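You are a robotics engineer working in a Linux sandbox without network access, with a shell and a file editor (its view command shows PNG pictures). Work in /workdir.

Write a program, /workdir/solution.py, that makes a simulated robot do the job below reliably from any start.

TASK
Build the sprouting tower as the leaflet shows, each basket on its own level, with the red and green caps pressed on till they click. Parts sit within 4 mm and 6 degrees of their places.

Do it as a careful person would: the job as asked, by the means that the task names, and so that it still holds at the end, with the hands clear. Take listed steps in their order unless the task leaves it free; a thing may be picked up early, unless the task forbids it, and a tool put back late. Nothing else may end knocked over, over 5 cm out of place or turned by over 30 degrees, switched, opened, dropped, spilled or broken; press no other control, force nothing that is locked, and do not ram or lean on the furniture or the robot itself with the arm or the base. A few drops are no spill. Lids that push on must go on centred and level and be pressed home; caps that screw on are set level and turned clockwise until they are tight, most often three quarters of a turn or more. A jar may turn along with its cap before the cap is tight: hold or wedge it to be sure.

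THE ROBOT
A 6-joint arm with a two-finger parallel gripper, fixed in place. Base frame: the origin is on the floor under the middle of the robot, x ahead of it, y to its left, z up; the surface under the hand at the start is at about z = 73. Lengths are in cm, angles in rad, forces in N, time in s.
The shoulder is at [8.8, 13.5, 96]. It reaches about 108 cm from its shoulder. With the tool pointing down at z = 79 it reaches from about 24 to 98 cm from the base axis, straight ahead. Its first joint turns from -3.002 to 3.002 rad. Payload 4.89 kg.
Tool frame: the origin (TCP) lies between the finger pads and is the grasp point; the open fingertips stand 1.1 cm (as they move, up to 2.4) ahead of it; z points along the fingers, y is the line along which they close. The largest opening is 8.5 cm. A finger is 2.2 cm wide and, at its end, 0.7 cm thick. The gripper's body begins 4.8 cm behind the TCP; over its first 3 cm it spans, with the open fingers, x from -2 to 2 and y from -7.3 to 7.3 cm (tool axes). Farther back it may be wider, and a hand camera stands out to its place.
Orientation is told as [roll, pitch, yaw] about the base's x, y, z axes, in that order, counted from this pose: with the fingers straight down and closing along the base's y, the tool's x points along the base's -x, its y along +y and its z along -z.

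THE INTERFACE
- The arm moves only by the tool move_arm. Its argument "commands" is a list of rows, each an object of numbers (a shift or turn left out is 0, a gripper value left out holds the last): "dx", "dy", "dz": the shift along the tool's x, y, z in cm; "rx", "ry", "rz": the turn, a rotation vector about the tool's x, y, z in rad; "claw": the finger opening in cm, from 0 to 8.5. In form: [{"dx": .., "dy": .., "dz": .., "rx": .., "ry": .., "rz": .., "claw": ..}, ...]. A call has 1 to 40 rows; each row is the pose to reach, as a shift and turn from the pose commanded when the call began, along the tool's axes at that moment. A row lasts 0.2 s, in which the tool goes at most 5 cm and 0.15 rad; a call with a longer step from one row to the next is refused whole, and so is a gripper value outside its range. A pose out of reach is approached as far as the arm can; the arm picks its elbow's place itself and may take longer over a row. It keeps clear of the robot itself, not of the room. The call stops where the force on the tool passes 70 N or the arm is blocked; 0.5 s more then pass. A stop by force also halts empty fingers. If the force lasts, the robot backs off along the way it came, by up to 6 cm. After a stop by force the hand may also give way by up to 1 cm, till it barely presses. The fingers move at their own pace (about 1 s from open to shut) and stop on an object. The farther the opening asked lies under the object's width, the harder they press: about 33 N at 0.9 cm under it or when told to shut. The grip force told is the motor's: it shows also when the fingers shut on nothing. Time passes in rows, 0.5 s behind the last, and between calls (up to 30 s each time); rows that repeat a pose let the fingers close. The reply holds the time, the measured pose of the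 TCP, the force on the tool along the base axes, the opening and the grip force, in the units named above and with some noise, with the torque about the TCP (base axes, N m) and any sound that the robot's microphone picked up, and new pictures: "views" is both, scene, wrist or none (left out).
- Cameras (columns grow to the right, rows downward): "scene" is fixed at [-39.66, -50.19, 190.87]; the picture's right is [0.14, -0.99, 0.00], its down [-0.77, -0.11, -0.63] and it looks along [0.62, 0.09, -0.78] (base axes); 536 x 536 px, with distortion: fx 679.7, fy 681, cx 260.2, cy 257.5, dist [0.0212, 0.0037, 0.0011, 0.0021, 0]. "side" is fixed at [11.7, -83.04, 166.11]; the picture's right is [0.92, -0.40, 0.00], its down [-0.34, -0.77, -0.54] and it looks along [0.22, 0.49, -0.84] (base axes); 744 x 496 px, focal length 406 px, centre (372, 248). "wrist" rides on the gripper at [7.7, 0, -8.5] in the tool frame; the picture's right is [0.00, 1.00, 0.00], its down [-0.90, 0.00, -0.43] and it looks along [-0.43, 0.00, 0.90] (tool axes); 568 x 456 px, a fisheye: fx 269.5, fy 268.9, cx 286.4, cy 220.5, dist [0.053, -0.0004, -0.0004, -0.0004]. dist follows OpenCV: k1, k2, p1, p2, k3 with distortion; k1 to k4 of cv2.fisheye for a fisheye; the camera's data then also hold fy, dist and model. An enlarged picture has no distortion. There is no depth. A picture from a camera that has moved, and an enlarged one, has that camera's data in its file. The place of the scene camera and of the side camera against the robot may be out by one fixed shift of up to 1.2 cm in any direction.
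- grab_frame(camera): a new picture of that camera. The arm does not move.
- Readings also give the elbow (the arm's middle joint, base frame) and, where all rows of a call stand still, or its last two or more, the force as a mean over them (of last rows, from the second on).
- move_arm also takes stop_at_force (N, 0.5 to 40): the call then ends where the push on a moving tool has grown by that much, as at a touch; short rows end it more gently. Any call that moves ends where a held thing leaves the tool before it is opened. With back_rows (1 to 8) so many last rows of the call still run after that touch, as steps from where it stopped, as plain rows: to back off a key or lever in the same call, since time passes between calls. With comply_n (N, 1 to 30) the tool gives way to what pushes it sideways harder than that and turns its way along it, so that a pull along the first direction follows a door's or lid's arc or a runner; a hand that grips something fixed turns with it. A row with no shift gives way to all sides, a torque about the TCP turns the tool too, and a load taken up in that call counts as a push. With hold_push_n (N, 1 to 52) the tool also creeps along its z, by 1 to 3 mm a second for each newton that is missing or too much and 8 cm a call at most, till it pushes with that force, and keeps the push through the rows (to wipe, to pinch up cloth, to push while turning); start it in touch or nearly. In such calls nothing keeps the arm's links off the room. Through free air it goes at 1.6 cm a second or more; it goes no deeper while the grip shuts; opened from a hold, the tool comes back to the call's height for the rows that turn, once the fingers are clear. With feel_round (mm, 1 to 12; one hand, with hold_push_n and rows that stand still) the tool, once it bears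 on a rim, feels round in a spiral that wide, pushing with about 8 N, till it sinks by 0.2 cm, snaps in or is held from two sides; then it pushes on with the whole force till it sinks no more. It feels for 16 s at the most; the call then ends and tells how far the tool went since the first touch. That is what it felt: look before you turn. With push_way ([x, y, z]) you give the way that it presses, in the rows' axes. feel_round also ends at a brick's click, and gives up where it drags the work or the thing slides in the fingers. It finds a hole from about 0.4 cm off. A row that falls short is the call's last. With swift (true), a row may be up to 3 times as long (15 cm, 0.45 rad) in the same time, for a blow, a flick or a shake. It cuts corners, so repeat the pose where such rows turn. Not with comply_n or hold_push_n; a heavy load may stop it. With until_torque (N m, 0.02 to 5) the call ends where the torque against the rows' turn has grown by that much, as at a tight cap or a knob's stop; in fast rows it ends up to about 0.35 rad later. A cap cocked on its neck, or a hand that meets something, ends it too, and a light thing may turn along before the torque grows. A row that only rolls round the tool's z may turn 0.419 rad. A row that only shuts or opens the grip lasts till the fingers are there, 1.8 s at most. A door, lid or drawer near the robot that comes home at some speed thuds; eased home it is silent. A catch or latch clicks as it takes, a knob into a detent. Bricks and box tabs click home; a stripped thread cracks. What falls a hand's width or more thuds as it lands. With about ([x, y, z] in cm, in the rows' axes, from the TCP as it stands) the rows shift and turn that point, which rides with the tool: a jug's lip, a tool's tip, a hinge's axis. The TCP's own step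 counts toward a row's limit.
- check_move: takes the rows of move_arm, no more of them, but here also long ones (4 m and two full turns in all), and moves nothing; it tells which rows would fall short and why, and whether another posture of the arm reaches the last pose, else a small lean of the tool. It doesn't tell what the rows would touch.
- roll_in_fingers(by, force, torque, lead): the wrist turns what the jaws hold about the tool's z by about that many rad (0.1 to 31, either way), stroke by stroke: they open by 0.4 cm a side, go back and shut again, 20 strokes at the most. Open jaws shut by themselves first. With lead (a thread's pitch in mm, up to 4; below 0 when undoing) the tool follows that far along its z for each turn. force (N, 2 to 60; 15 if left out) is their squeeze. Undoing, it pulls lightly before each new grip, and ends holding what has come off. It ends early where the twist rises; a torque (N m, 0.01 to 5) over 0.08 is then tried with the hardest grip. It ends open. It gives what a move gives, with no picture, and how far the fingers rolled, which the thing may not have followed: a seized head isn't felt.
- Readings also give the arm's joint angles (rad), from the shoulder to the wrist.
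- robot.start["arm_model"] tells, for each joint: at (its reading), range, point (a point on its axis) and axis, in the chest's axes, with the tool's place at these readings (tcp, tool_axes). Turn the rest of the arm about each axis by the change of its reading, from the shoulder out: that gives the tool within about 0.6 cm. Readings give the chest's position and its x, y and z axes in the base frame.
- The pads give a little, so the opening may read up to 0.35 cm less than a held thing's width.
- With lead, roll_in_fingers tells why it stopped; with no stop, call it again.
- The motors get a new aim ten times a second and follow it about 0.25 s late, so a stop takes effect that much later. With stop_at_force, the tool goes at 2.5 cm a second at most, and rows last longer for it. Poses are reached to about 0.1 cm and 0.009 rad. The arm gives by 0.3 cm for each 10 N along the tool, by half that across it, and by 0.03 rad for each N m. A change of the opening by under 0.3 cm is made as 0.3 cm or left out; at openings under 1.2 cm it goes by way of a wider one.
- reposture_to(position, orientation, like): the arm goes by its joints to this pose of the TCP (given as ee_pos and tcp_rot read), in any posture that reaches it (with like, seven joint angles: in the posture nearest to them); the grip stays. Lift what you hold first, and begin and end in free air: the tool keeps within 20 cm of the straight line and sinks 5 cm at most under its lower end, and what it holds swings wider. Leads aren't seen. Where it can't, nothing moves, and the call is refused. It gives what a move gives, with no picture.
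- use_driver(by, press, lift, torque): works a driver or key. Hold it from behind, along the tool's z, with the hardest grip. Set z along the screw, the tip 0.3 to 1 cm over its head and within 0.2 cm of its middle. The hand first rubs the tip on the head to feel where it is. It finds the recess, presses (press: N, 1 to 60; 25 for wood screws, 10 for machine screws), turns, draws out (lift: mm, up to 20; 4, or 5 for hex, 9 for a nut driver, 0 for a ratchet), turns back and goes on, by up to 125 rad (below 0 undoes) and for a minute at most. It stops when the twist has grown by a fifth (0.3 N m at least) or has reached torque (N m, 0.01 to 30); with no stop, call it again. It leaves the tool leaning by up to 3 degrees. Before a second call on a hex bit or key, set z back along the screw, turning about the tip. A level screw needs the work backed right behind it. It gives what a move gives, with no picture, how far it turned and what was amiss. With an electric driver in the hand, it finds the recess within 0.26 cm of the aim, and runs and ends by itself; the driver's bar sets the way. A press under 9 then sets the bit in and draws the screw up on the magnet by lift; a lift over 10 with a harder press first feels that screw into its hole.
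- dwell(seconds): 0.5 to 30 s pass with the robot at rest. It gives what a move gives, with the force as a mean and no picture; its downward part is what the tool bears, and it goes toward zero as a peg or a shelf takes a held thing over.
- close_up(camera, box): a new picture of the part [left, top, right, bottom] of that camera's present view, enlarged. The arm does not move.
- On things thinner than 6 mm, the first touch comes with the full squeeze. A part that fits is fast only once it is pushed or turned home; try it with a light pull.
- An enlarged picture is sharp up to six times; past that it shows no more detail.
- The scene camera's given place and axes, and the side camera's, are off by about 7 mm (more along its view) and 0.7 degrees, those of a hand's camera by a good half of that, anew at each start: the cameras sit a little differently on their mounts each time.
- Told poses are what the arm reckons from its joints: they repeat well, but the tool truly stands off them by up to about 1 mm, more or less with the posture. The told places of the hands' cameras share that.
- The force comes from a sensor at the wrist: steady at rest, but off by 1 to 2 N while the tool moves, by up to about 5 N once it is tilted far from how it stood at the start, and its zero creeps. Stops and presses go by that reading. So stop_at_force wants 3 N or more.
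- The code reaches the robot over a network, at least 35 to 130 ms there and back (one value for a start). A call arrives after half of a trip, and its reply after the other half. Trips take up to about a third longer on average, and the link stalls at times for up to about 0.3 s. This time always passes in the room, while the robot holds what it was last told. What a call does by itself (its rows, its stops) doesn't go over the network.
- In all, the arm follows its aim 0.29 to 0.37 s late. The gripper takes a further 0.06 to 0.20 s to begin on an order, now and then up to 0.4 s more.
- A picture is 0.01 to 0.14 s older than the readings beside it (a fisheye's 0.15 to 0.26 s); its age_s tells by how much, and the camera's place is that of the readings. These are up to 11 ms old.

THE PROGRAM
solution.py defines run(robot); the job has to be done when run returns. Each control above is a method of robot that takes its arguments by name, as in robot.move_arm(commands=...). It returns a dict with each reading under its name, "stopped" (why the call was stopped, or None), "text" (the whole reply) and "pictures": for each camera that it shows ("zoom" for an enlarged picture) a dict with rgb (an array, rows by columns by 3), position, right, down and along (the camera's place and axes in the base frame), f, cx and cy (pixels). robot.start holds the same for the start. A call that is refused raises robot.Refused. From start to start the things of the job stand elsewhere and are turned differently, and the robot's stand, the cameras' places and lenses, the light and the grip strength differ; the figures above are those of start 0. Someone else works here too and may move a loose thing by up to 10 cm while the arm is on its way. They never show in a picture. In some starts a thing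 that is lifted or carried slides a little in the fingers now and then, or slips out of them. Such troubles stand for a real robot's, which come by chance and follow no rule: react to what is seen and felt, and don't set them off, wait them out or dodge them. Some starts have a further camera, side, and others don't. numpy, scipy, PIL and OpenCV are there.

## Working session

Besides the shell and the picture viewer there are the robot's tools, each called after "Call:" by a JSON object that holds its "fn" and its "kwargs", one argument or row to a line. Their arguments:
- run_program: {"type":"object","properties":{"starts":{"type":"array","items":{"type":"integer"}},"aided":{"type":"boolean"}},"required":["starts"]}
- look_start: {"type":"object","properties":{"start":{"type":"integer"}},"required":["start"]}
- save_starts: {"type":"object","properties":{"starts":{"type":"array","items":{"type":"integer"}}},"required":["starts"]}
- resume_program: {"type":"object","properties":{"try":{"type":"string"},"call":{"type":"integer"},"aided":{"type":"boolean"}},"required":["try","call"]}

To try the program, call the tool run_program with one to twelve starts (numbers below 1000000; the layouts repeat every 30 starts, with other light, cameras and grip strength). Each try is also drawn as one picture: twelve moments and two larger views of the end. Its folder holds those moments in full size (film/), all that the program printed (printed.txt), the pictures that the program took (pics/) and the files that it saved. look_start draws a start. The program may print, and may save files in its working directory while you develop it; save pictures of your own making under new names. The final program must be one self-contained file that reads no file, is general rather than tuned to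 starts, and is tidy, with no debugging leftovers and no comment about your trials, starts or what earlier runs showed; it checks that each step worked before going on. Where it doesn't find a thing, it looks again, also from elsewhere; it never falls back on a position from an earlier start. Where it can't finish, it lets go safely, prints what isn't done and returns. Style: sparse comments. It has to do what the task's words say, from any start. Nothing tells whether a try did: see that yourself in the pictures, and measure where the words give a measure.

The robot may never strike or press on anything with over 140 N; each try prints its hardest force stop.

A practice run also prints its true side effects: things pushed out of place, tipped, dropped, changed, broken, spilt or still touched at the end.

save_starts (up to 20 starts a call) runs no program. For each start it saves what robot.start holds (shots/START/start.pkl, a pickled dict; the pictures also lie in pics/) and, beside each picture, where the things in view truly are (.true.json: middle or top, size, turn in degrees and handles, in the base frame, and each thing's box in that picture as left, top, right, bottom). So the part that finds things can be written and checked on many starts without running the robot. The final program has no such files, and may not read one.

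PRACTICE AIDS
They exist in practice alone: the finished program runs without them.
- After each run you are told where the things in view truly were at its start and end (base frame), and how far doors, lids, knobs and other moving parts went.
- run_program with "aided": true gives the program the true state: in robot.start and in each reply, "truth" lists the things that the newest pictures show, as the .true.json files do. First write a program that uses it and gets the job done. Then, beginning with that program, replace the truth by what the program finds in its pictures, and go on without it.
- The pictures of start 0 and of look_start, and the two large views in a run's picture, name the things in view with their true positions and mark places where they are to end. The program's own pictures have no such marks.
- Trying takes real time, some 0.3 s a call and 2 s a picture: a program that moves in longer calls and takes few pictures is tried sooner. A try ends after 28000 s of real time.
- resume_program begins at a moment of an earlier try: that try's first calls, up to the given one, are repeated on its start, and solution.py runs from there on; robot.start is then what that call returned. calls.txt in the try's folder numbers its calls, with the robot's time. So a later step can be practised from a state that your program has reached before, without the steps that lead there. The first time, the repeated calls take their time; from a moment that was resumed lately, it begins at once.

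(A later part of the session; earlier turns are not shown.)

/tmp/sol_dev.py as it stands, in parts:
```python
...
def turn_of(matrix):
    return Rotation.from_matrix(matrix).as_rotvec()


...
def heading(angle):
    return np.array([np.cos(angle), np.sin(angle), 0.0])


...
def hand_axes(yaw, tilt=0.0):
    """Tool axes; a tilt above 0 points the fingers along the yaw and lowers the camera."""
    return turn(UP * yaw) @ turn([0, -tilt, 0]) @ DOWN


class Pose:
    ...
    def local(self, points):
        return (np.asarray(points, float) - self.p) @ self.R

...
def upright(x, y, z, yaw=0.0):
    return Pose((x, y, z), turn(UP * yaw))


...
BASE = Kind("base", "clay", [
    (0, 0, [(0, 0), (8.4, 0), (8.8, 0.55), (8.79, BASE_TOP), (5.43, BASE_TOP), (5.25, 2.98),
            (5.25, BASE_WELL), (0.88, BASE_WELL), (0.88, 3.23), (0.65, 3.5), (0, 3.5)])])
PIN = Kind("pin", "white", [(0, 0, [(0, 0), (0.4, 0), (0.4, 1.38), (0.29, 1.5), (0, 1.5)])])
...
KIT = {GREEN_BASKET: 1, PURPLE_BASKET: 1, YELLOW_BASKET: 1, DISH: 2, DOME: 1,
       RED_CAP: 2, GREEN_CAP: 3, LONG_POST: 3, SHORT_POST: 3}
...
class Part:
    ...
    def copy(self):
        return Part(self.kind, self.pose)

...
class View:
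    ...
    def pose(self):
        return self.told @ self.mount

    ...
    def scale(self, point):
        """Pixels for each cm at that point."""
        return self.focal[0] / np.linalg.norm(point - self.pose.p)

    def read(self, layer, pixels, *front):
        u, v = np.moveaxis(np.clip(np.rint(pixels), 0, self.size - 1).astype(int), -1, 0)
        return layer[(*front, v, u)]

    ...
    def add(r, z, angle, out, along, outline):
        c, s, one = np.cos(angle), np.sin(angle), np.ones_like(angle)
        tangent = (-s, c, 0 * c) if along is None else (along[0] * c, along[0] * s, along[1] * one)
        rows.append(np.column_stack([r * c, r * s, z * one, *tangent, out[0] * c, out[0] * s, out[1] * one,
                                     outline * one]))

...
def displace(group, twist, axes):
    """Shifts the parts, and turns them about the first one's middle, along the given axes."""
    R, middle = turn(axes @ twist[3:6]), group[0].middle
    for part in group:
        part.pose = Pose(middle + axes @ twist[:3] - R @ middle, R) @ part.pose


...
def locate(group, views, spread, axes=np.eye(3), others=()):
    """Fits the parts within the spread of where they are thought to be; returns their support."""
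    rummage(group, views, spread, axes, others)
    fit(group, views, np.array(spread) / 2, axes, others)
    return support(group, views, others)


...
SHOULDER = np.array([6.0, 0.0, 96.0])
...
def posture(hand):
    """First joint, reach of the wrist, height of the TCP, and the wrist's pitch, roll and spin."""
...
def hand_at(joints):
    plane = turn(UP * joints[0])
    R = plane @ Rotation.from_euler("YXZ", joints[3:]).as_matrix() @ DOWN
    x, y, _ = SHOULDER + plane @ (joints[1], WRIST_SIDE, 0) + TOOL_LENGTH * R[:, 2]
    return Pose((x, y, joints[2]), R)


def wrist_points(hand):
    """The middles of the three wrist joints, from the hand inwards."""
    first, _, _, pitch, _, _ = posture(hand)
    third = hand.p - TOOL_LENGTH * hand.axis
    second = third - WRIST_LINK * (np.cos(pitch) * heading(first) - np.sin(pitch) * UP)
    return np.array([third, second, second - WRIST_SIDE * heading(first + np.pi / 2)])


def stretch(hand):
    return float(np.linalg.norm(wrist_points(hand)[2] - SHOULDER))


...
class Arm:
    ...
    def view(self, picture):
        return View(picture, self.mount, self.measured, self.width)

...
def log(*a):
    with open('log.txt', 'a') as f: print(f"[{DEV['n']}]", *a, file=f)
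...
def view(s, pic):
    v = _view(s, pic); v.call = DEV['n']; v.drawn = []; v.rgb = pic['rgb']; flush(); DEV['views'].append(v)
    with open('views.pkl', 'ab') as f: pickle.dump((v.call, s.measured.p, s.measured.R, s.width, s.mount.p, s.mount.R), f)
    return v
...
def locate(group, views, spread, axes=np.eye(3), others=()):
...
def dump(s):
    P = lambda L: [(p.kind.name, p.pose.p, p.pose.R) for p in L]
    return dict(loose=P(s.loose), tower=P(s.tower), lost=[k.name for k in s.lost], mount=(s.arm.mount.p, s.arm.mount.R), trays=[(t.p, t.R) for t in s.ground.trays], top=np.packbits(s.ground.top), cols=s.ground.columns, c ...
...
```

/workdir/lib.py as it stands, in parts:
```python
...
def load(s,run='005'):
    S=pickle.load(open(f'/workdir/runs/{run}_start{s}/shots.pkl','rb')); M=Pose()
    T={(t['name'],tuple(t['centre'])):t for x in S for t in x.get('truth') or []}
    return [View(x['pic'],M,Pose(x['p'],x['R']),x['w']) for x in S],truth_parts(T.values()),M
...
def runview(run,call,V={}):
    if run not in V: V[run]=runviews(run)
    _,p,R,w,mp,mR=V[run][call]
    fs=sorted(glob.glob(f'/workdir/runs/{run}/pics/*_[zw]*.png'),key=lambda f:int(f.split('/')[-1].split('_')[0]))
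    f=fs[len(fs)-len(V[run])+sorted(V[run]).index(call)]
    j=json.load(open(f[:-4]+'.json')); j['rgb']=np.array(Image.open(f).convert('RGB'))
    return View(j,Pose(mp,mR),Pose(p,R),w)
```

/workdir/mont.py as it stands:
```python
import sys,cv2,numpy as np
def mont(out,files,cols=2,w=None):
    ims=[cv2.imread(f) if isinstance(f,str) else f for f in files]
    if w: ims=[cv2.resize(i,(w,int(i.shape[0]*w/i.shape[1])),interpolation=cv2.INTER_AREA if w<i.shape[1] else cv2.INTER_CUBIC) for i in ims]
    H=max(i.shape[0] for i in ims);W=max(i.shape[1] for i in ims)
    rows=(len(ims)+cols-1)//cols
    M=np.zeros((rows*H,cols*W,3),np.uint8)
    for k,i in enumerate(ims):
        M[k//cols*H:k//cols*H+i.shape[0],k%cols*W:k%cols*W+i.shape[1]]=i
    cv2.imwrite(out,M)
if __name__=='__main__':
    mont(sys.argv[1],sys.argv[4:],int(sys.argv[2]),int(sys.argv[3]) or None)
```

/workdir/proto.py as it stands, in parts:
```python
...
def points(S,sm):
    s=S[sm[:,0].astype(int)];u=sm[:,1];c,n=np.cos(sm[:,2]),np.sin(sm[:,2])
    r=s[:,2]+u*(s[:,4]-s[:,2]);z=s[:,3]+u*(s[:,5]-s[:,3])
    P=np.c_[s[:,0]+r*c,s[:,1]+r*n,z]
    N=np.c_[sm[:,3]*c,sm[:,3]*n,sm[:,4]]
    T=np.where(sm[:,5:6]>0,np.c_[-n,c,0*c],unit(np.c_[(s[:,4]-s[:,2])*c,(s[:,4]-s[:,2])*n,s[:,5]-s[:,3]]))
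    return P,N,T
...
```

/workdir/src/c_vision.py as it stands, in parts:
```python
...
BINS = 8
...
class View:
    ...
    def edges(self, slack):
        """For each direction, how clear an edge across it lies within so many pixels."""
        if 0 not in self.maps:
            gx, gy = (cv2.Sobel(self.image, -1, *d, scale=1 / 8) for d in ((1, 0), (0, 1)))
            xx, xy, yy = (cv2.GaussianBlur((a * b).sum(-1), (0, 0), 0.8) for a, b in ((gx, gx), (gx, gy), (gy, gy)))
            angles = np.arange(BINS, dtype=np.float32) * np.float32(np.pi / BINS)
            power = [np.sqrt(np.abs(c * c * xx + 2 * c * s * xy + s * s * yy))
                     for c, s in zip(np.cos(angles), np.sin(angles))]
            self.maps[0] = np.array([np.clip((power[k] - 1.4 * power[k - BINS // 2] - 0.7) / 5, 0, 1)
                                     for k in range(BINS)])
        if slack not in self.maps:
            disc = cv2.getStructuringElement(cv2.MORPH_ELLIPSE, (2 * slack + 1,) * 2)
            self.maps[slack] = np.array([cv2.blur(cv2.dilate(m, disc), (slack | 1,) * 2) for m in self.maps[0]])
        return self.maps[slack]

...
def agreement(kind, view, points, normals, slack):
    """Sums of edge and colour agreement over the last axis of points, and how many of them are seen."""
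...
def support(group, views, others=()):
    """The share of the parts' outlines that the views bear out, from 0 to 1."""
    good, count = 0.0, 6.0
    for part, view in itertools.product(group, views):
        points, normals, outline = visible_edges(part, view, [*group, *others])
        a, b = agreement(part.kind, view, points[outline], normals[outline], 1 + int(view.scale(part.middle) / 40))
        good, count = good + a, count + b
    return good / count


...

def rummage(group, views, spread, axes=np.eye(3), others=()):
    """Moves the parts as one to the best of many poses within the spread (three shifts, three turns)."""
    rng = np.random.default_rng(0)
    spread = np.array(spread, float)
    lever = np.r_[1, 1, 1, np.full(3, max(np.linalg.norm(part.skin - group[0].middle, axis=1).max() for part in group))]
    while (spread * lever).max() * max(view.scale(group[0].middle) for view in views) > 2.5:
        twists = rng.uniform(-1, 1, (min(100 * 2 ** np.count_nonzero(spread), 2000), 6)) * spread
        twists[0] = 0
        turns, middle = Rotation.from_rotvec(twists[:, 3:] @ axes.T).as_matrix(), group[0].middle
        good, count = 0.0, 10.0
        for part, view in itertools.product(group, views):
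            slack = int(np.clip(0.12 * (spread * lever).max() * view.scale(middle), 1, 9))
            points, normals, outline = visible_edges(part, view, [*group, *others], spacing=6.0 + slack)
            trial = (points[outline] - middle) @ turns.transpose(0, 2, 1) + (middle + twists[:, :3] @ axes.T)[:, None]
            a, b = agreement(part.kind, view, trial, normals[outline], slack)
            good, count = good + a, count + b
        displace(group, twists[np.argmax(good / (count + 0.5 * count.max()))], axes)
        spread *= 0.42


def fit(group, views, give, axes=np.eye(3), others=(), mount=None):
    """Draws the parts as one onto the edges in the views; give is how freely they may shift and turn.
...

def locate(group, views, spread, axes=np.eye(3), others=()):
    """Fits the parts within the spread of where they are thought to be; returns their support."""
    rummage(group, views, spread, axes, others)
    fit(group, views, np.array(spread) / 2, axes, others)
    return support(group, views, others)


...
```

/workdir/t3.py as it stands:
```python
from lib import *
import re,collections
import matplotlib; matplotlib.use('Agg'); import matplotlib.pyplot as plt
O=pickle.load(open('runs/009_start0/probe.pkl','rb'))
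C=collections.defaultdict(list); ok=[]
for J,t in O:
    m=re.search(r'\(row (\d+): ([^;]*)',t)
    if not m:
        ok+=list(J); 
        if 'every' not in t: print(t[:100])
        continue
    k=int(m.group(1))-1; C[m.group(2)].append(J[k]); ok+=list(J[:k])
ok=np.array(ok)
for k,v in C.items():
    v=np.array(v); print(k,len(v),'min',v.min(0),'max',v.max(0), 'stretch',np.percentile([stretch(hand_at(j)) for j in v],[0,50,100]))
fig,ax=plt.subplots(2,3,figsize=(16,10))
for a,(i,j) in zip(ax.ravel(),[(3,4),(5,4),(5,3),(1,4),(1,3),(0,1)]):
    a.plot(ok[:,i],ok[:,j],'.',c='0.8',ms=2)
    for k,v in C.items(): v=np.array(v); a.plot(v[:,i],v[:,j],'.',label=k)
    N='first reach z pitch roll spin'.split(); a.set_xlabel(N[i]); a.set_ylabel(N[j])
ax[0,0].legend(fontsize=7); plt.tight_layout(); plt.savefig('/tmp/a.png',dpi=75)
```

View /tmp/a.png

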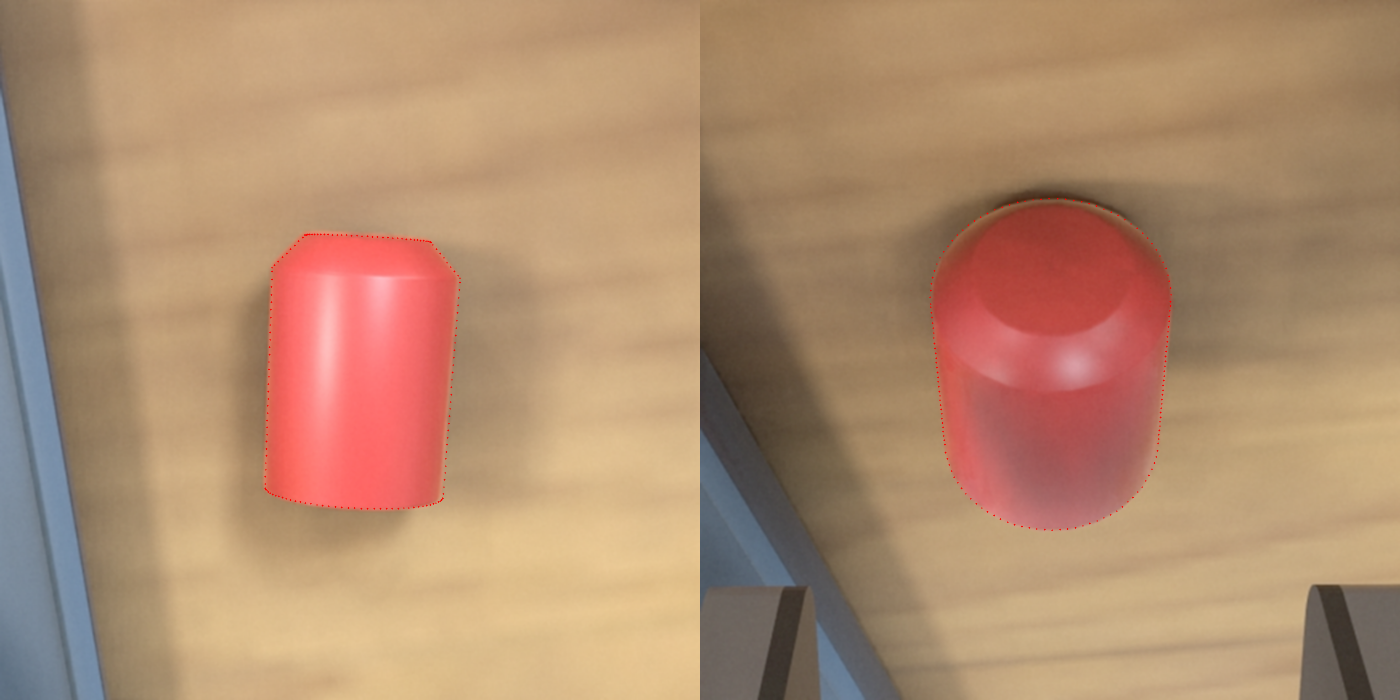

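```bash
cd /workdir && rm /tmp/a.png; python - <<'EOF'
s=open('t3.py').read()
s=s.replace("import matplotlib; matplotlib.use('Agg'); import matplotlib.pyplot as plt\n","")
s=s[:s.index("fig,ax=")]+'''
N='first reach z pitch roll spin'.split(); ims=[]; cols=[(0,0,255),(255,0,0),(0,160,0),(0,150,255),(200,0,200),(0,0,0)]
for i,j in [(3,4),(5,4),(0,4),(1,4),(1,3),(0,1)]:
    im=np.full((330,400,3),255,np.uint8); lo,hi=ok[:,[i,j]].min(0),ok[:,[i,j]].max(0)
    f=lambda p:(int(15+370*(p[i]-lo[0])/(hi[0]-lo[0])),int(315-290*(p[j]-lo[1])/(hi[1]-lo[1])))
    for p in ok: cv2.circle(im,f(p),0,(190,190,190))
    for c,(k,v) in zip(cols,C.items()):
        for p in v: cv2.circle(im,f(p),2,c,-1)
    cv2.putText(im,f'x {N[i]} {lo[0]:.1f}..{hi[0]:.1f}  y {N[j]} {lo[1]:.1f}..{hi[1]:.1f}',(4,14),0,.45,(0,0,0)); ims.append(im)
cv2.imwrite('/tmp/a.png',np.vstack([np.hstack(ims[:3]),np.hstack(ims[3:])]))
'''
open('t3.py','w').write(s)
EOF
python t3.py
```

```text
joint 6 at its end (1 is at the shoulder) 72 min [-2.05 21.27 77.83 -1.02 -0.75 -3.12] max [  0.34  85.62 102.09   0.77   0.97   3.12] stretch [14.49 55.36 77.05]
the arm would meet the robot's body 33 min [-2.08 16.07 77.85 -0.92 -1.08 -2.58] max [ 0.21 75.55 99.34  0.72  0.9   2.79] stretch [13.85 36.47 67.29]
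joint 3 at its end (1 is at the shoulder) 26 min [-1.49 84.73 80.27  0.32 -0.54 -2.64] max [  0.37  90.58 101.04   0.93   0.71   2.66] stretch [82.14 82.59 83.67]
```

View /tmp/a.png

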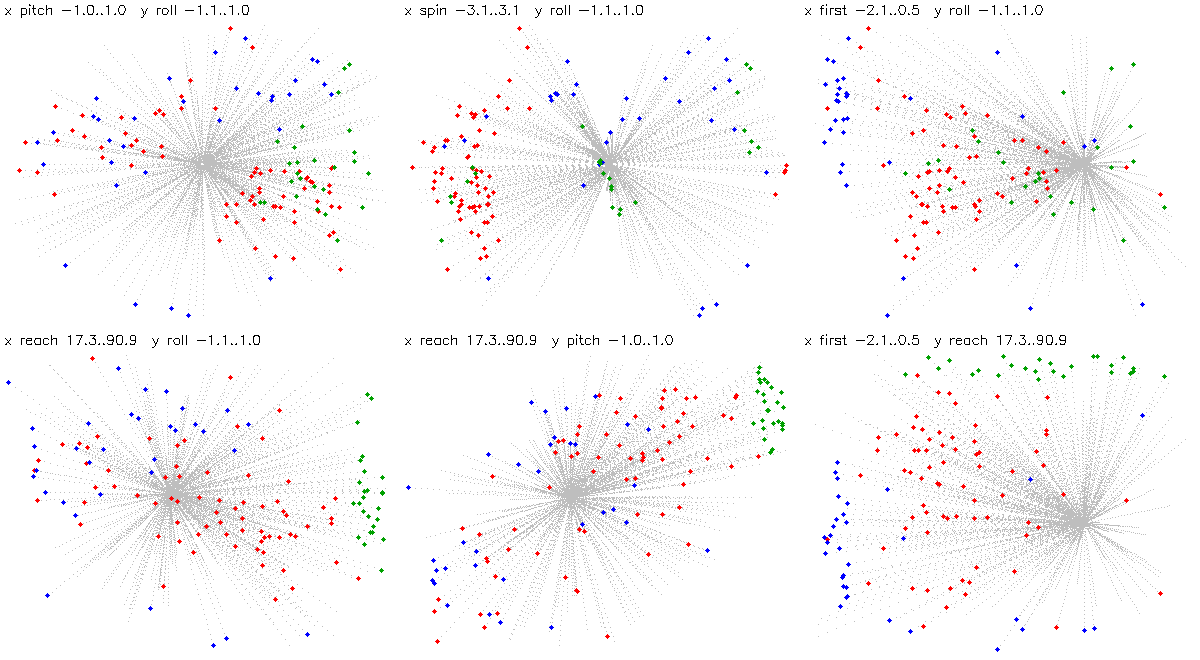

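```bash
cd /workdir && cat > t3b.py <<'EOF'
exec(open('t3.py').read().split("for k,v in C.items():")[0])
def upper(j):
    w=wrist_points(hand_at(j))[2]-SHOULDER; r=w@heading(j[0]); d=np.hypot(r,w[2])
    return np.pi/2-np.arctan2(w[2],r)-np.arccos(np.clip((42.5**2+d*d-39.2**2)/(2*42.5*d),-1,1))
B=np.array(C["the arm would meet the robot's body"])
for j in sorted(B,key=lambda j:(j[0]>-1.8,upper(j))): print(j,'upper %.2f stretch %.0f'%(upper(j),stretch(hand_at(j))))
o=ok[ok[:,0]<-1.85]; U=np.array([upper(j) for j in o])
for a in np.arange(-.6,1.4,.2):
    k=(U>a)&(U<a+.2)
    if k.any(): print('%.1f'%a,o[k,0].min().round(2),end='; ')
print(); print('ok roll min',np.sort(ok[:,4])[:8], 'ok stretch min',np.sort([stretch(hand_at(j)) for j in ok])[:10])
for s in range(20):
    f=glob.glob(f'shots/{s}/**/*scene.true.json',recursive=True)[0]; d=json.load(open(f)); L=d if isinstance(d,list) else d['things']
    v=[(posture(Pose(t['centre'],hand_axes(0)))[0],t['name'],t['centre'][:2]) for t in L]
    print(s,'%.2f'%min(v)[0],min(v)[1:],end=' | ')
EOF
python t3b.py
```

```text
[-1.92 32.   94.35  0.31  0.51 -0.73] upper -0.28 stretch 31
[-1.91 29.63 91.89 -0.38  0.33  0.68] upper -0.15 stretch 24
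[-1.9  37.87 99.03  0.24  0.9   1.82] upper -0.10 stretch 35
[-1.97 41.91 97.22  0.19  0.54  1.93] upper -0.05 stretch 40
[-2.03 45.13 86.84  0.43  0.25  2.25] upper 0.15 stretch 40
[-2.01 47.5  95.65  0.64  0.73 -0.53] upper 0.16 stretch 44
[-1.95 27.   79.89 -0.32 -0.06  2.79] upper 0.19 stretch 18
[-2.05 43.24 88.7   0.61  0.75  2.12] upper 0.20 stretch 37
[-2.07 40.49 83.42  0.68  0.57 -0.38] upper 0.23 stretch 34
[-1.94 34.96 86.74 -0.58  0.32  0.38] upper 0.29 stretch 27
[-1.99 49.25 84.88  0.38  0.46 -0.79] upper 0.30 stretch 42
[-1.91 29.38 81.5  -0.48 -0.15 -0.27] upper 0.31 stretch 21
[-1.97 54.89 93.34 -0.11  0.45  1.33] upper 0.31 stretch 48
[-1.91 53.23 90.43  0.72  0.49 -0.43] upper 0.34 stretch 49
[-1.93 50.57 88.31 -0.19  0.62  1.11] upper 0.37 stretch 42
[-1.92 48.34 78.02  0.39  0.49 -0.81] upper 0.43 stretch 39
[-1.98 63.76 96.91  0.49  0.5  -0.7 ] upper 0.44 stretch 60
[-1.95 34.42 87.37 -0.89 -0.    0.01] upper 0.50 stretch 28
[-1.98 59.61 83.75  0.52  0.6   2.17] upper 0.54 stretch 52
[-1.99 61.07 77.85  0.09  0.31  1.86] upper 0.62 stretch 51
[-1.93 32.1  80.73 -0.83  0.22  0.19] upper 0.71 stretch 26
[-2.08 44.48 83.73 -0.92  0.15  0.12] upper 0.72 stretch 39
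[-0.83 16.07 91.2   0.07  0.8   1.48] upper -0.73 stretch 14
[-1.46 20.81 91.56 -0.59  0.47  0.46] upper -0.17 stretch 15
[-0.21 21.04 85.95 -0.44  0.12 -2.58] upper -0.15 stretch 14
[-0.14 21.52 86.3  -0.52  0.17 -2.26] upper -0.04 stretch 14
[-0.65 21.21 87.73 -0.61  0.34 -1.88] upper 0.06 stretch 14
[-1.61 23.45 81.75 -0.51  0.01  0.05] upper 0.26 stretch 15
[-1.5  44.36 86.94  0.38 -0.82 -1.86] upper 0.26 stretch 36
[-0.6  59.38 96.67 -0.17 -1.03  1.72] upper 0.50 stretch 51
[-1.62 56.75 88.19 -0.08 -1.08  1.66] upper 0.61 stretch 47
[ 0.21 75.55 99.34 -0.38 -1.    1.95] upper 0.82 stretch 67
[-0.69 23.87 79.67 -0.77 -0.73  2.47] upper 0.95 stretch 20
-0.6 -2.11; -0.4 -2.11; -0.2 -2.1; 0.0 -1.98; 0.2 -1.99; 0.4 -1.93; 0.6 -2.08; 0.8 -2.14; 
ok roll min [-1.08 -1.04 -1.04 -1.01 -1.01 -1.01 -1.01 -0.99] ok stretch min [15.28 15.35 15.47 15.51 15.71 15.72 15.72 15.74 15.84 15.94]
0 -1.73 ('post cap', [9.9, -61.4]) | 1 -1.76 ('clear dome', [11.6, -43.1]) | 2 -1.54 ('clear dome', [20.9, -56.2]) | 3 -1.48 ('clear dome', [25.0, -63.4]) | 4 -1.33 ('clear dome', [32.3, -50.6]) | 5 -1.63 ('clear dome', [15.8, -60.5]) | 6 -1.40 ('clear dome', [29.3, -56.8]) | 7 -1.89 ('clear dome', [2.9, -52.8]) | 8 -1.53 ('clear dome', [21.5, -54.5]) | 9 -1.70 ('clear dome', [12.2, -56.0]) | 10 -1.54 ('clear dome', [20.9, -56.2]) | 11 -1.66 ('clear dome', [15.2, -46.3]) | 12 -1.81 ('siphon cap', [7.5, -50.5]) | 13 -1.69 ('clear dome', [13.8, -49.1]) | 14 -1.81 ('clear dome', [5.8, -57.0]) | 15 -1.57 ('clear dome', [19.6, -49.7]) | 16 -1.62 ('clear dome', [16.4, -61.2]) | 17 -1.66 ('clear dome', [15.3, -46.3]) | 18 -1.45 ('siphon cap', [26.4, -55.8]) | 19 -1.62 ('clear dome', [17.3, -42.5]) | 
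```

```bash
cd /workdir && cat > t4.py <<'EOF'
from lib import *
import re
K={k.name:k for k in [*KIT,BASE,PIN]}
def cases(run,who='check_hold'):
    states={int(f[-8:-4]):pickle.load(open(f,'rb')) for f in glob.glob(f'runs/{run}/state*.pkl')}
    seen=set()
    for l in open(f'runs/{run}/log.txt'):
        m=re.match(r'\[(\d+)\]  fit '+who+r' ([a-z ]+) 1 ([\d.]+) \[(.*?)\]',l)
        if not m or m[1] in seen: continue
        seen.add(m[1]); c=int(m[1]); st=states[max(k for k in states if k<c)]
        tower=[Part(K[n],Pose(p,R)) for n,p,R in st['tower']]
        yield c,K[m[2]],float(m[3]),np.array(m[4].split(),float),tower
def dataset():
  for run,skip in (('008_start0',(179,)),('008_start1',(119,377))):
    for c,k,s,p,tower in cases(run):
        if c in skip or (run[-1]=='1' and c>380): continue
        v=runview(run,c); part=Part(k,upright(*p,tower[0].pose.yaw))
        s=locate([part],[v],[.1,.1,.1,.02,.05,.03*bool(k.folds)],v.hand.R,tower)
        if s>.5: yield run,c,v,part,tower,s
if __name__=='__main__':
    for run,c,v,part,tower,s in dataset(): print(run[-1],c,part.kind.name,'%.2f'%s,'f %.0f'%v.focal[0],v.size,'scale %.0f'%v.scale(part.middle),'lean %.2f'%part.pose.lean)
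EOF
python t4.py | awk '{printf "%s | ", $0; if (NR%2==0) print ""}'
```

```text
0 34 green basket 0.93 f 327 [568 568] scale 23 lean 0.00 | 0 53 long post 0.90 f 1019 [568 568] scale 76 lean 0.01 | 
0 71 long post 0.88 f 1021 [568 568] scale 77 lean 0.01 | 0 89 long post 0.87 f 1021 [568 568] scale 76 lean 0.01 | 
0 107 dish 0.91 f 273 [568 568] scale 19 lean 0.01 | 0 202 red cap 0.85 f 743 [568 568] scale 57 lean 0.01 | 
0 218 red cap 0.83 f 613 [568 568] scale 47 lean 0.02 | 0 242 purple basket 0.94 f 373 [568 568] scale 26 lean 0.01 | 
0 261 short post 0.94 f 818 [568 568] scale 65 lean 0.01 | 0 279 short post 0.91 f 821 [568 568] scale 66 lean 0.01 | 
0 297 short post 0.91 f 822 [568 568] scale 67 lean 0.02 | 0 315 dish 0.90 f 181 [568 568] scale 13 lean 0.01 | 
0 322 dish 0.85 f 180 [568 568] scale 13 lean 0.06 | 0 346 red cap 0.82 f 748 [568 568] scale 57 lean 0.02 | 
0 362 red cap 0.85 f 618 [568 568] scale 46 lean 0.04 | 0 387 yellow basket 0.96 f 376 [568 568] scale 26 lean 0.00 | 
0 406 dome 0.83 f 398 [568 568] scale 26 lean 0.01 | 0 432 green cap 0.72 f 746 [568 568] scale 57 lean 0.01 | 
0 448 green cap 0.93 f 894 [568 568] scale 68 lean 0.02 | 0 530 green cap 0.64 f 748 [568 568] scale 57 lean 0.01 | 
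0 549 green cap 0.94 f 896 [568 568] scale 68 lean 0.01 | 0 581 green cap 0.85 f 747 [568 568] scale 57 lean 0.09 | 
0 615 green cap 0.92 f 890 [568 568] scale 68 lean 0.02 | 1 34 green basket 0.93 f 311 [568 568] scale 23 lean 0.00 | 
1 70 long post 0.85 f 965 [568 568] scale 77 lean 0.00 | 1 88 long post 0.74 f 965 [568 568] scale 77 lean 0.01 | 
1 146 long post 0.96 f 704 [568 568] scale 55 lean 0.02 | 1 162 long post 0.74 f 965 [568 568] scale 76 lean 0.01 | 
1 180 dish 0.83 f 132 [568 568] scale 10 lean 0.00 | 1 295 red cap 0.72 f 703 [568 568] scale 55 lean 0.04 | 
1 312 red cap 0.88 f 598 [568 568] scale 48 lean 0.04 | 1 337 purple basket 0.94 f 359 [568 568] scale 26 lean 0.01 | 
1 356 short post 0.91 f 771 [568 568] scale 65 lean 0.01 | 1 374 short post 0.74 f 772 [568 568] scale 65 lean 0.01 | 
```

```bash
cd /workdir && cat > t5.py <<'EOF'
from t4 import *
import t4,lib
D=[d for d in dataset()]
pickle.dump([(r,c,p.kind.name,p.pose.p,p.pose.R,[(t.kind.name,t.pose.p,t.pose.R) for t in tw]) for r,c,v,p,tw,s in D],open('hold.pkl','wb'))
EOF
python t5.py; cat > t6.py <<'EOF'
from lib import *
K={k.name:k for k in [*KIT,BASE,PIN]}
D=pickle.load(open('hold.pkl','rb')); rng=np.random.default_rng(0); tot=[]
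for r,c,k,p,R,tw in D:
    k=K[k]
    if not k.slender: continue
    v=runview(r,c); true=Part(k,Pose(p,R)); tw=[Part(K[n],Pose(a,b)) for n,a,b in tw]; H=v.hand.R
    s0=locate([true],[v],[.1,.1,.1,.01,.02,0],H,tw); errs=[]; false=0
    for i in range(5):
        q=true.copy(); displace([q],rng.uniform(-1,1,6)*[.3,.03,.6,0,.12,0]*(i>0),H)
        s=locate([q],[v],[.5,.1,.8,.01,.16,0],H,tw); e=np.linalg.norm(v.hand.local(q.pose.p)[:2]-v.hand.local(true.pose.p)[:2]); errs.append(e); tot.append(e)
        if e>.25: false=max(false,s)
    q=true.copy(); s=locate([q],[v],[.9,.1,1.3,.02,.35,0],H,tw)
    if np.linalg.norm(q.skin-true.skin,axis=1).max()>.5: false=max(false,s)
    print(r[-1],c,k.name[:5],'%.2f f%.2f'%(s0,false),np.round(errs,2),end=' | ' if len(tot)%10 else '\n')
print('\n',np.percentile(tot,[50,80,90,95,100]))
EOF
time python t6.py
```

```text
0 53 long  0.92 f0.82 [0.48 0.04 0.04 0.03 0.61] | 0 71 long  0.89 f0.80 [0.54 0.73 0.53 0.37 0.45]
0 89 long  0.92 f0.70 [0.1  0.03 0.04 0.43 0.1 ] | 0 202 red c 0.85 f0.00 [0.08 0.08 0.08 0.07 0.1 ]
0 218 red c 0.83 f0.86 [0.1  0.38 0.05 0.09 0.03] | 0 261 short 0.93 f0.78 [0.04 0.04 0.03 0.04 0.04]
0 279 short 0.92 f0.77 [0.05 0.06 0.06 0.06 0.06] | 0 297 short 0.86 f0.75 [0.03 0.03 0.17 0.03 0.03]
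0 346 red c 0.81 f0.78 [0.02 0.02 0.06 0.16 0.59] | 0 362 red c 0.84 f0.86 [0.17 0.15 0.14 0.13 0.03]
0 432 green 0.71 f0.00 [0.01 0.03 0.01 0.03 0.02] | 0 448 green 0.94 f0.00 [0.07 0.06 0.04 0.09 0.08]
0 530 green 0.65 f0.73 [0.04 0.03 0.09 0.18 0.35] | 0 549 green 0.94 f0.00 [0.04 0.04 0.   0.03 0.03]
0 581 green 0.85 f0.64 [0.01 0.15 0.01 0.01 0.01] | 0 615 green 0.92 f0.00 [0.03 0.02 0.17 0.03 0.13]
1 70 long  0.82 f0.65 [0.44 0.46 0.51 0.02 0.01] | 1 88 long  0.74 f0.64 [0.04 0.51 0.03 0.05 0.04]
1 146 long  0.96 f0.00 [0. 0. 0. 0. 0.] | 1 162 long  0.72 f0.69 [0.51 0.46 0.61 0.56 0.61]
1 295 red c 0.72 f0.00 [0.13 0.12 0.18 0.19 0.06] | 1 312 red c 0.87 f0.00 [0.05 0.03 0.04 0.06 0.09]
1 356 short 0.91 f0.72 [0.02 0.03 0.02 0.02 0.03] | 1 374 short 0.74 f0.78 [0.01 1.56 0.01 1.57 0.8 ]

 [0.05 0.18 0.51 0.61 1.57]
real	0m22.982s
user	0m22.804s
sys	0m0.336s
```

```bash
cd /workdir && cp -r src /tmp/src_v1 && python - <<'EOF'
s=open('src/c_vision.py').read()
s=s.replace("""            self.maps[0] = np.array([np.clip((power[k] - 1.4 * power[k - BINS // 2] - 0.7) / 5, 0, 1)
                                     for k in range(BINS)])
""","""            soft = [cv2.GaussianBlur(layer, (0, 0), 4) for layer in power]
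            self.maps[0] = np.array([np.clip((power[k] - np.maximum(1.4 * power[k - BINS // 2], soft[k]) - 0.7) / 4, 0, 1)
                                     for k in range(BINS)])
""")
s=s.replace('''def rummage(group, views, spread, axes=np.eye(3), others=()):
    """Moves the parts as one to the best of many poses within the spread (three shifts, three turns)."""
    rng = np.random.default_rng(0)
''','''def rummage(group, views, spread, axes, others, rng):
    """Moves the parts as one to the best of many poses within the spread (three shifts, three turns)."""
''')
s=s.replace('''def locate(group, views, spread, axes=np.eye(3), others=()):
    """Fits the parts within the spread of where they are thought to be; returns their support."""
    rummage(group, views, spread, axes, others)
    fit(group, views, np.array(spread) / 2, axes, others)
    return support(group, views, others)
''','''def locate(group, views, spread, axes=np.eye(3), others=(), tries=2):
    """Fits the parts within the spread of where they are thought to be; returns their support."""
    rng, results = np.random.default_rng(0), []
    for k in range(tries):
        trial = [part.copy() for part in group]
        if k:
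            rummage(trial, views, spread, axes, others, rng)
        fit(trial, views, np.array(spread) / 2, axes, others)
        twist = np.r_[(trial[0].middle - group[0].middle) @ axes, turn_of(trial[0].pose.R @ group[0].pose.R.T) @ axes]
        score = support(trial, views, others)
        results.append((score - 0.03 * np.sum((twist / np.maximum(spread, 0.01)) ** 2), score, trial))
    _, score, trial = max(results, key=lambda result: result[0])
    for part, found in zip(group, trial):
        part.pose = found.pose
    return score
''')
s=s.replace('''        a, b = agreement(part.kind, view, points[outline], normals[outline], 1 + int(view.scale(part.middle) / 40))
''','''        keep = outline | part.kind.slender
        a, b = agreement(part.kind, view, points[keep], normals[keep], 1 + int(view.scale(part.middle) / 50))
''')
open('src/c_vision.py','w').write(s)
s=open('t6.py').read()
s=s.replace("H,tw); e=","H,tw,4); e=").replace("s=locate([q],[v],[.9,.1,1.3,.02,.35,0],H,tw)","rummage([q],[v],[.9,.1,1.3,.02,.35,0],H,tw,rng); s=locate([q],[v],[.3,.1,.3,.01,.1,0],H,tw,1)")
open('t6.py','w').write(s)
EOF
time python t6.py
```

```text
0 53 long  0.85 f0.60 [0.   0.   0.   0.04 0.64] | 0 71 long  0.68 f0.45 [0.01 0.19 0.02 0.08 0.02]
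0 89 long  0.93 f0.51 [0.   0.   0.01 0.01 0.27] | 0 202 red c 0.77 f0.68 [0.05 0.07 0.06 0.06 0.06]
0 218 red c 0.82 f0.83 [0.01 0.01 0.1  0.03 0.  ] | 0 261 short 0.89 f0.00 [0.01 0.01 0.01 0.01 0.01]
0 279 short 0.86 f0.00 [0.01 0.01 0.01 0.01 0.01] | 0 297 short 0.78 f0.47 [0.08 0.08 0.08 0.08 0.08]
0 346 red c 0.77 f0.54 [0.04 0.03 0.01 0.04 0.01] | 0 362 red c 0.85 f0.86 [0.01 0.02 0.06 0.09 0.03]
0 432 green 0.71 f0.63 [0.   0.   0.06 0.03 0.02] | 0 448 green 0.93 f0.00 [0.03 0.01 0.01 0.01 0.02]
0 530 green 0.61 f0.53 [0.05 0.05 0.07 0.05 0.07] | 0 549 green 0.93 f0.00 [0.04 0.06 0.03 0.02 0.1 ]
0 581 green 0.85 f0.00 [0.01 0.   0.01 0.01 0.01] | 0 615 green 0.89 f0.91 [0.01 0.17 0.01 0.07 0.02]
1 70 long  0.85 f0.42 [0.01 0.01 0.02 0.02 0.02] | 1 88 long  0.78 f0.43 [0.01 0.02 0.01 0.03 0.01]
1 146 long  0.93 f0.00 [0. 0. 0. 0. 0.] | 1 162 long  0.70 f0.44 [0.04 0.08 0.04 0.04 0.01]
1 295 red c 0.70 f0.00 [0.12 0.08 0.13 0.06 0.09] | 1 312 red c 0.85 f0.78 [0.02 0.04 0.04 0.04 0.03]
1 356 short 0.84 f0.00 [0.   0.01 0.   0.   0.01] | 1 374 short 0.73 f0.54 [0.01 0.01 0.01 0.01 0.01]

 [0.02 0.06 0.08 0.1  0.64]
real	0m52.876s
user	0m52.436s
sys	0m0.600s
```

```bash
cd /workdir && cat c4.py; time python c4.py 2>&1 | tail -40 | cut -c1-220
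```

```text
from lib import *
from scipy.optimize import least_squares
def base_group(b): return [b]+[Part(PIN,b.pose@Pose(c+UP*BASE_TOP)) for c in CORNERS]
def calibrate(b,views,M):
    seen=[]
    for v in views:
        c=b.copy(); locate([c],[v],[1.6,1.6,1.,0,0,0]); seen.append(v.pose.local(c.pose.p))
    def miss(x):
        m=M@Pose(x[:3],turn(x[3:6]))
        return np.r_[np.ravel([(v.told@m)(q)-(x[6],x[7],TABLE) for v,q in zip(views,seen)])/.04,x[:3]/.5,x[3:6]/.008]
    r=least_squares(miss,np.r_[np.zeros(6),b.pose.p[:2]]); x=r.x
    M.nudge(x[:6]); b.pose=upright(x[6],x[7],TABLE)
    G=base_group(b)
    yaws=np.arange(0,2*np.pi/3,.02)
    sc=[support(base_group(Part(BASE,upright(*b.pose.p,y)))[1:],views[-2:]) for y in yaws]
    b.pose=upright(*b.pose.p,yaws[np.argmax(sc)]); G=base_group(b)
    fit(G,views,[.3,.3,0,0,0,.05],mount=M)
    return G,np.abs(r.fun[:-6]).max()*.04,max(sc)
if __name__=='__main__':
  ims=[]
  for s in STARTS[int(sys.argv[1])::2]:
    V,T,M=load(s); base=[p for p in T if p.kind is BASE][0]; t=time.time()
    sc,b=hunt(BASE,False,V[:1],patch(V[0].pose.p,70,.8).reshape(-1,3),[])[0] ; t1=time.time()
    e0=b.pose.p-base.pose.p
    b=hunt(BASE,False,V[1:2],patch(b.pose.p,12,.6).reshape(-1,3),[])[0][1]
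    G,res,ps=calibrate(b,[V[1],V[2],V[4]]+V[6:9],M); t2=time.time()
    if 0: print(s,'first',round(sc,2),e0,'M',M.p,turn_of(M.R)*100,'err',b.pose.p-base.pose.p,round(wrap(b.pose.yaw-base.pose.yaw,2*np.pi/3),3),round(res,2),round(ps,2),round(support(G,V[6:9]),2))
    g=Ground(V[:6],b); t3=time.time(); parts=list(G); sp=g.spots(b.pose.p,62); sp=sp[g.inset(sp)>-10]; o=''
    F=take_stock([k for k,n in KIT.items() for _ in range(n)],V[:6],sp,G); parts+=F
    for k,n in KIT.items():
        o+=f' {k.name}:'+','.join(f'{support([p],V[:6],parts):.2f}'+(f'({e:.1f})' if (e:=min(np.linalg.norm(q.middle-p.middle) for q in T if q.kind is k))>.25 and e<3 else '?' if e>=3 and k is not GREEN_CAP else '') for p in F if p.kind is k)+' MISS'*(n-sum(p.kind is k for p in F))
    print(s,round(res,2),o.replace(' basket','').replace(' post',''),np.diff([t,t1,t2,t3,time.time()]).round(1))
    im=np.dstack([g.top*120]*3).astype(np.uint8)
    for c in np.vstack([g.columns]+[p.columns() for p in parts]):
        cv2.circle(im,tuple(int(x) for x in (c[:2]-g.cells[0,0,:2])/g.STEP),int(c[3]/g.STEP),(0,0,255) if c[2]>95 else (0,255,0),1)
    ims.append(im)
  mont(f'tmp/a{sys.argv[1]}.png',ims,6,320)
Traceback (most recent call last):
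  File "/workdir/c4.py", line 21, in <module>
    for s in STARTS[int(sys.argv[1])::2]:
                        ~~~~~~~~^^^
IndexError: list index out of range
real	0m0.363s
user	0m0.517s
sys	0m0.016s
```

```bash
cd /workdir && awk -F'[][]' '$2>=572 && $2<=612' runs/008_start0/log.txt | cut -c1-170; awk -F'[][]' '$2>=114 && $2<=206' runs/008_start0/log.txt | grep -v "check would" | cut -c1-170
```

```text
[575] move {'stop_at_force': 5} t 835.9 [ 20.41 -66.52  76.32] F [-0.1, 0.5, 0.0] w 3.6 0.1 
[576] move 1.1 t 837.6 [ 20.41 -66.52  76.31] F [-0.3, 0.6, -0.7] w 2.0 26.8 
[577] picked green cap posture [-1.58 79.01 79.35  0.55  0.06 -0.09] stretch 71
[581]  fit check_hold green cap 1 0.85 [ 19.36 -60.1   76.54] d [ 0.03 -0.05 -0.03] [-0.4 -0.8 -0. ] view 581
[582] move {'stop_at_force': 4} t 850.0 [ 18.03 -60.89  76.34] F [-1.5, 0.0, -1.1] w 2.0 26.6 stopped in row 13: touch
[583] move 3.0 t 851.3 [ 18.04 -60.89  76.34] F [-1.5, 0.0, -0.8] w 3.0 0.1 
[586] move 3.6 t 855.1 [ 18.07 -60.87  79.95] F [-1.9, 0.2, -0.8] w 3.6 0.0 
[589]  fit study green cap 1 0.96 [ 19.41 -60.22  73.46] d [-0.05 -0.15 -0.04] [-0. -0.  0.] view 589
[589]  fit study green cap 1 0.96 [ 19.4 -60.2  75.6] d [-0.07 -0.12 -0.3 ] [-0. -0.  0.] view 589
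[589] TROUBLE in pick the green cap cannot be taken
[593]  fit study green cap 1 0.96 [ 19.38 -60.13  75.66] d [ 0.06 -0.07 -0.24] [-0. -0.  0.] view 593
[593]  fit study green cap 1 0.96 [ 19.38 -60.12  73.57] d [ 0.06 -0.07  0.07] [-0. -0.  0.] view 593
[595] move 3.6 t 866.6 [ 20.55 -65.65  82.82] F [0.3, -0.4, 0.5] w 3.6 0.2 
[598]  fit study green cap 1 0.96 [ 19.38 -60.19  73.49] d [ 0.   -0.06 -0.01] [-0. -0.  0.] view 598
[598]  fit study green cap 1 0.96 [ 19.38 -60.17  75.63] d [-0.01 -0.04 -0.27] [-0. -0.  0.] view 598
[598] TROUBLE in pick the green cap cannot be taken
[602]  fit study green cap 1 0.96 [ 19.36 -60.12  75.65] d [ 0.03 -0.1  -0.25] [-0. -0.  0.] view 602
[602]  fit study green cap 1 0.96 [ 19.37 -60.13  73.47] d [ 0.03 -0.1  -0.03] [-0. -0.  0.] view 602
[604] move 3.6 t 874.7 [ 20.61 -65.61  82.79] F [0.7, -0.1, 0.3] w 3.6 0.0 
[607]  fit study green cap 1 0.96 [ 19.39 -60.21  73.5 ] d [ 0.02 -0.08  0.  ] [-0. -0.  0.] view 607
[607]  fit study green cap 1 0.96 [ 19.39 -60.2   75.62] d [ 0.02 -0.07 -0.28] [-0. -0.  0.] view 607
[610] move {'stop_at_force': 5} t 881.6 [ 19.39 -60.22  76.83] F [1.0, -0.5, 0.3] w 3.6 0.0 
[611] move 1.1 t 883.3 [ 19.39 -60.22  76.82] F [0.8, -0.5, 0.2] w 2.0 26.2 
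[612] picked green cap posture [-1.57 60.17 79.83 -0.    0.    0.26] stretch 51
[116]  fit study red cap 1 0.96 [ 44.96 -49.55  73.8 ] d [ 0.05  0.01 -0.13] [ 0.   0.  -0.3] view 116
[116]  fit study red cap 1 0.71 [ 43.61 -47.59  74.04] d [ 0.06 -0.01  0.1 ] [0.  0.  0.1] view 116
[143] move 4.0 t 227.7 [ 47.66 -53.03  82.84] F [0.1, -0.6, 0.3] w 4.0 0.1 
[146]  fit study red cap 1 0.97 [ 44.94 -49.5   74.  ] d [-0.01  0.04  0.1 ] [-0.  -0.   0.5] view 146
[146]  fit study red cap 1 0.71 [ 43.6  -47.56  74.  ] d [-0.   0.   0.1] [-0.  -0.   0.4] view 146
[174] move {'stop_at_force': 5} t 240.3 [ 44.2  -48.54  75.74] F [-0.1, -0.3, 0.3] w 4.0 0.1 
[175] move 1.5 t 242.1 [ 44.21 -48.54  75.74] F [-0.2, -0.2, 0.2] w 2.37 27.2 
[176] picked red cap posture [-1.12 60.23 78.7  -0.    0.   -1.41] stretch 51
[179]  fit check_hold red cap 1 0.87 [ 32.62 -67.96  77.36] d [-0.05 -0.06  0.07] [-0.3 -1.3  0. ] view 179
[180] move {'stop_at_force': 4} t 251.3 [ 31.52 -67.98  76.25] F [0.6, -0.8, 0.8] w 2.37 27.2 stopped in row 13: touch
[181] move 3.37 t 252.6 [ 31.51 -67.98  76.24] F [0.8, -0.6, 0.4] w 3.32 0.1 
[185]  fit study red cap 1 0.95 [ 32.69 -67.89  74.46] d [0.02 0.14 0.13] [ 0.   0.  -0.2] view 185
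[185]  fit study red cap 1 0.69 [ 30.32 -67.87  74.53] d [0.05 0.16 0.2 ] [-0.  -0.  -0.1] view 185
[189] move 3.4000000000000004 t 259.8 [ 33.54 -73.43  82.87] F [0.0, -0.5, 0.2] w 3.32 0.2 
[192]  fit study red cap 1 0.98 [ 32.69 -67.91  74.41] d [ 0.   -0.02  0.01] [ 0.   0.  -0.1] view 192
[192]  fit study red cap 1 0.85 [ 30.33 -67.91  74.55] d [ 0.04 -0.03  0.15] [ 0. -0. -0.] view 192
[196] move {'stop_at_force': 5} t 270.0 [ 30.32 -67.89  76.37] F [-0.8, -0.9, -0.2] w 3.32 0.0 
[197] move 0.9 t 271.7 [ 30.32 -67.88  76.37] F [-0.8, -0.6, -0.2] w 1.81 27.3 
[198] picked red cap posture [-1.6  67.48 79.41  0.01  0.55  1.59] stretch 58
[202]  fit check_hold red cap 1 0.84 [ 31.41 -67.96  76.54] d [-0.   -0.04 -0.08] [-0.2  1.3 -0. ] view 202
[203] move {'stop_at_force': 4} t 284.6 [ 29.79 -68.95  76.02] F [-2.2, 0.3, -0.3] w 1.81 27.5 stopped in row 13: touch
[204] move 2.81 t 286.2 [ 29.8  -68.95  76.02] F [-2.1, 0.5, -0.8] w 2.8 0.2 
```

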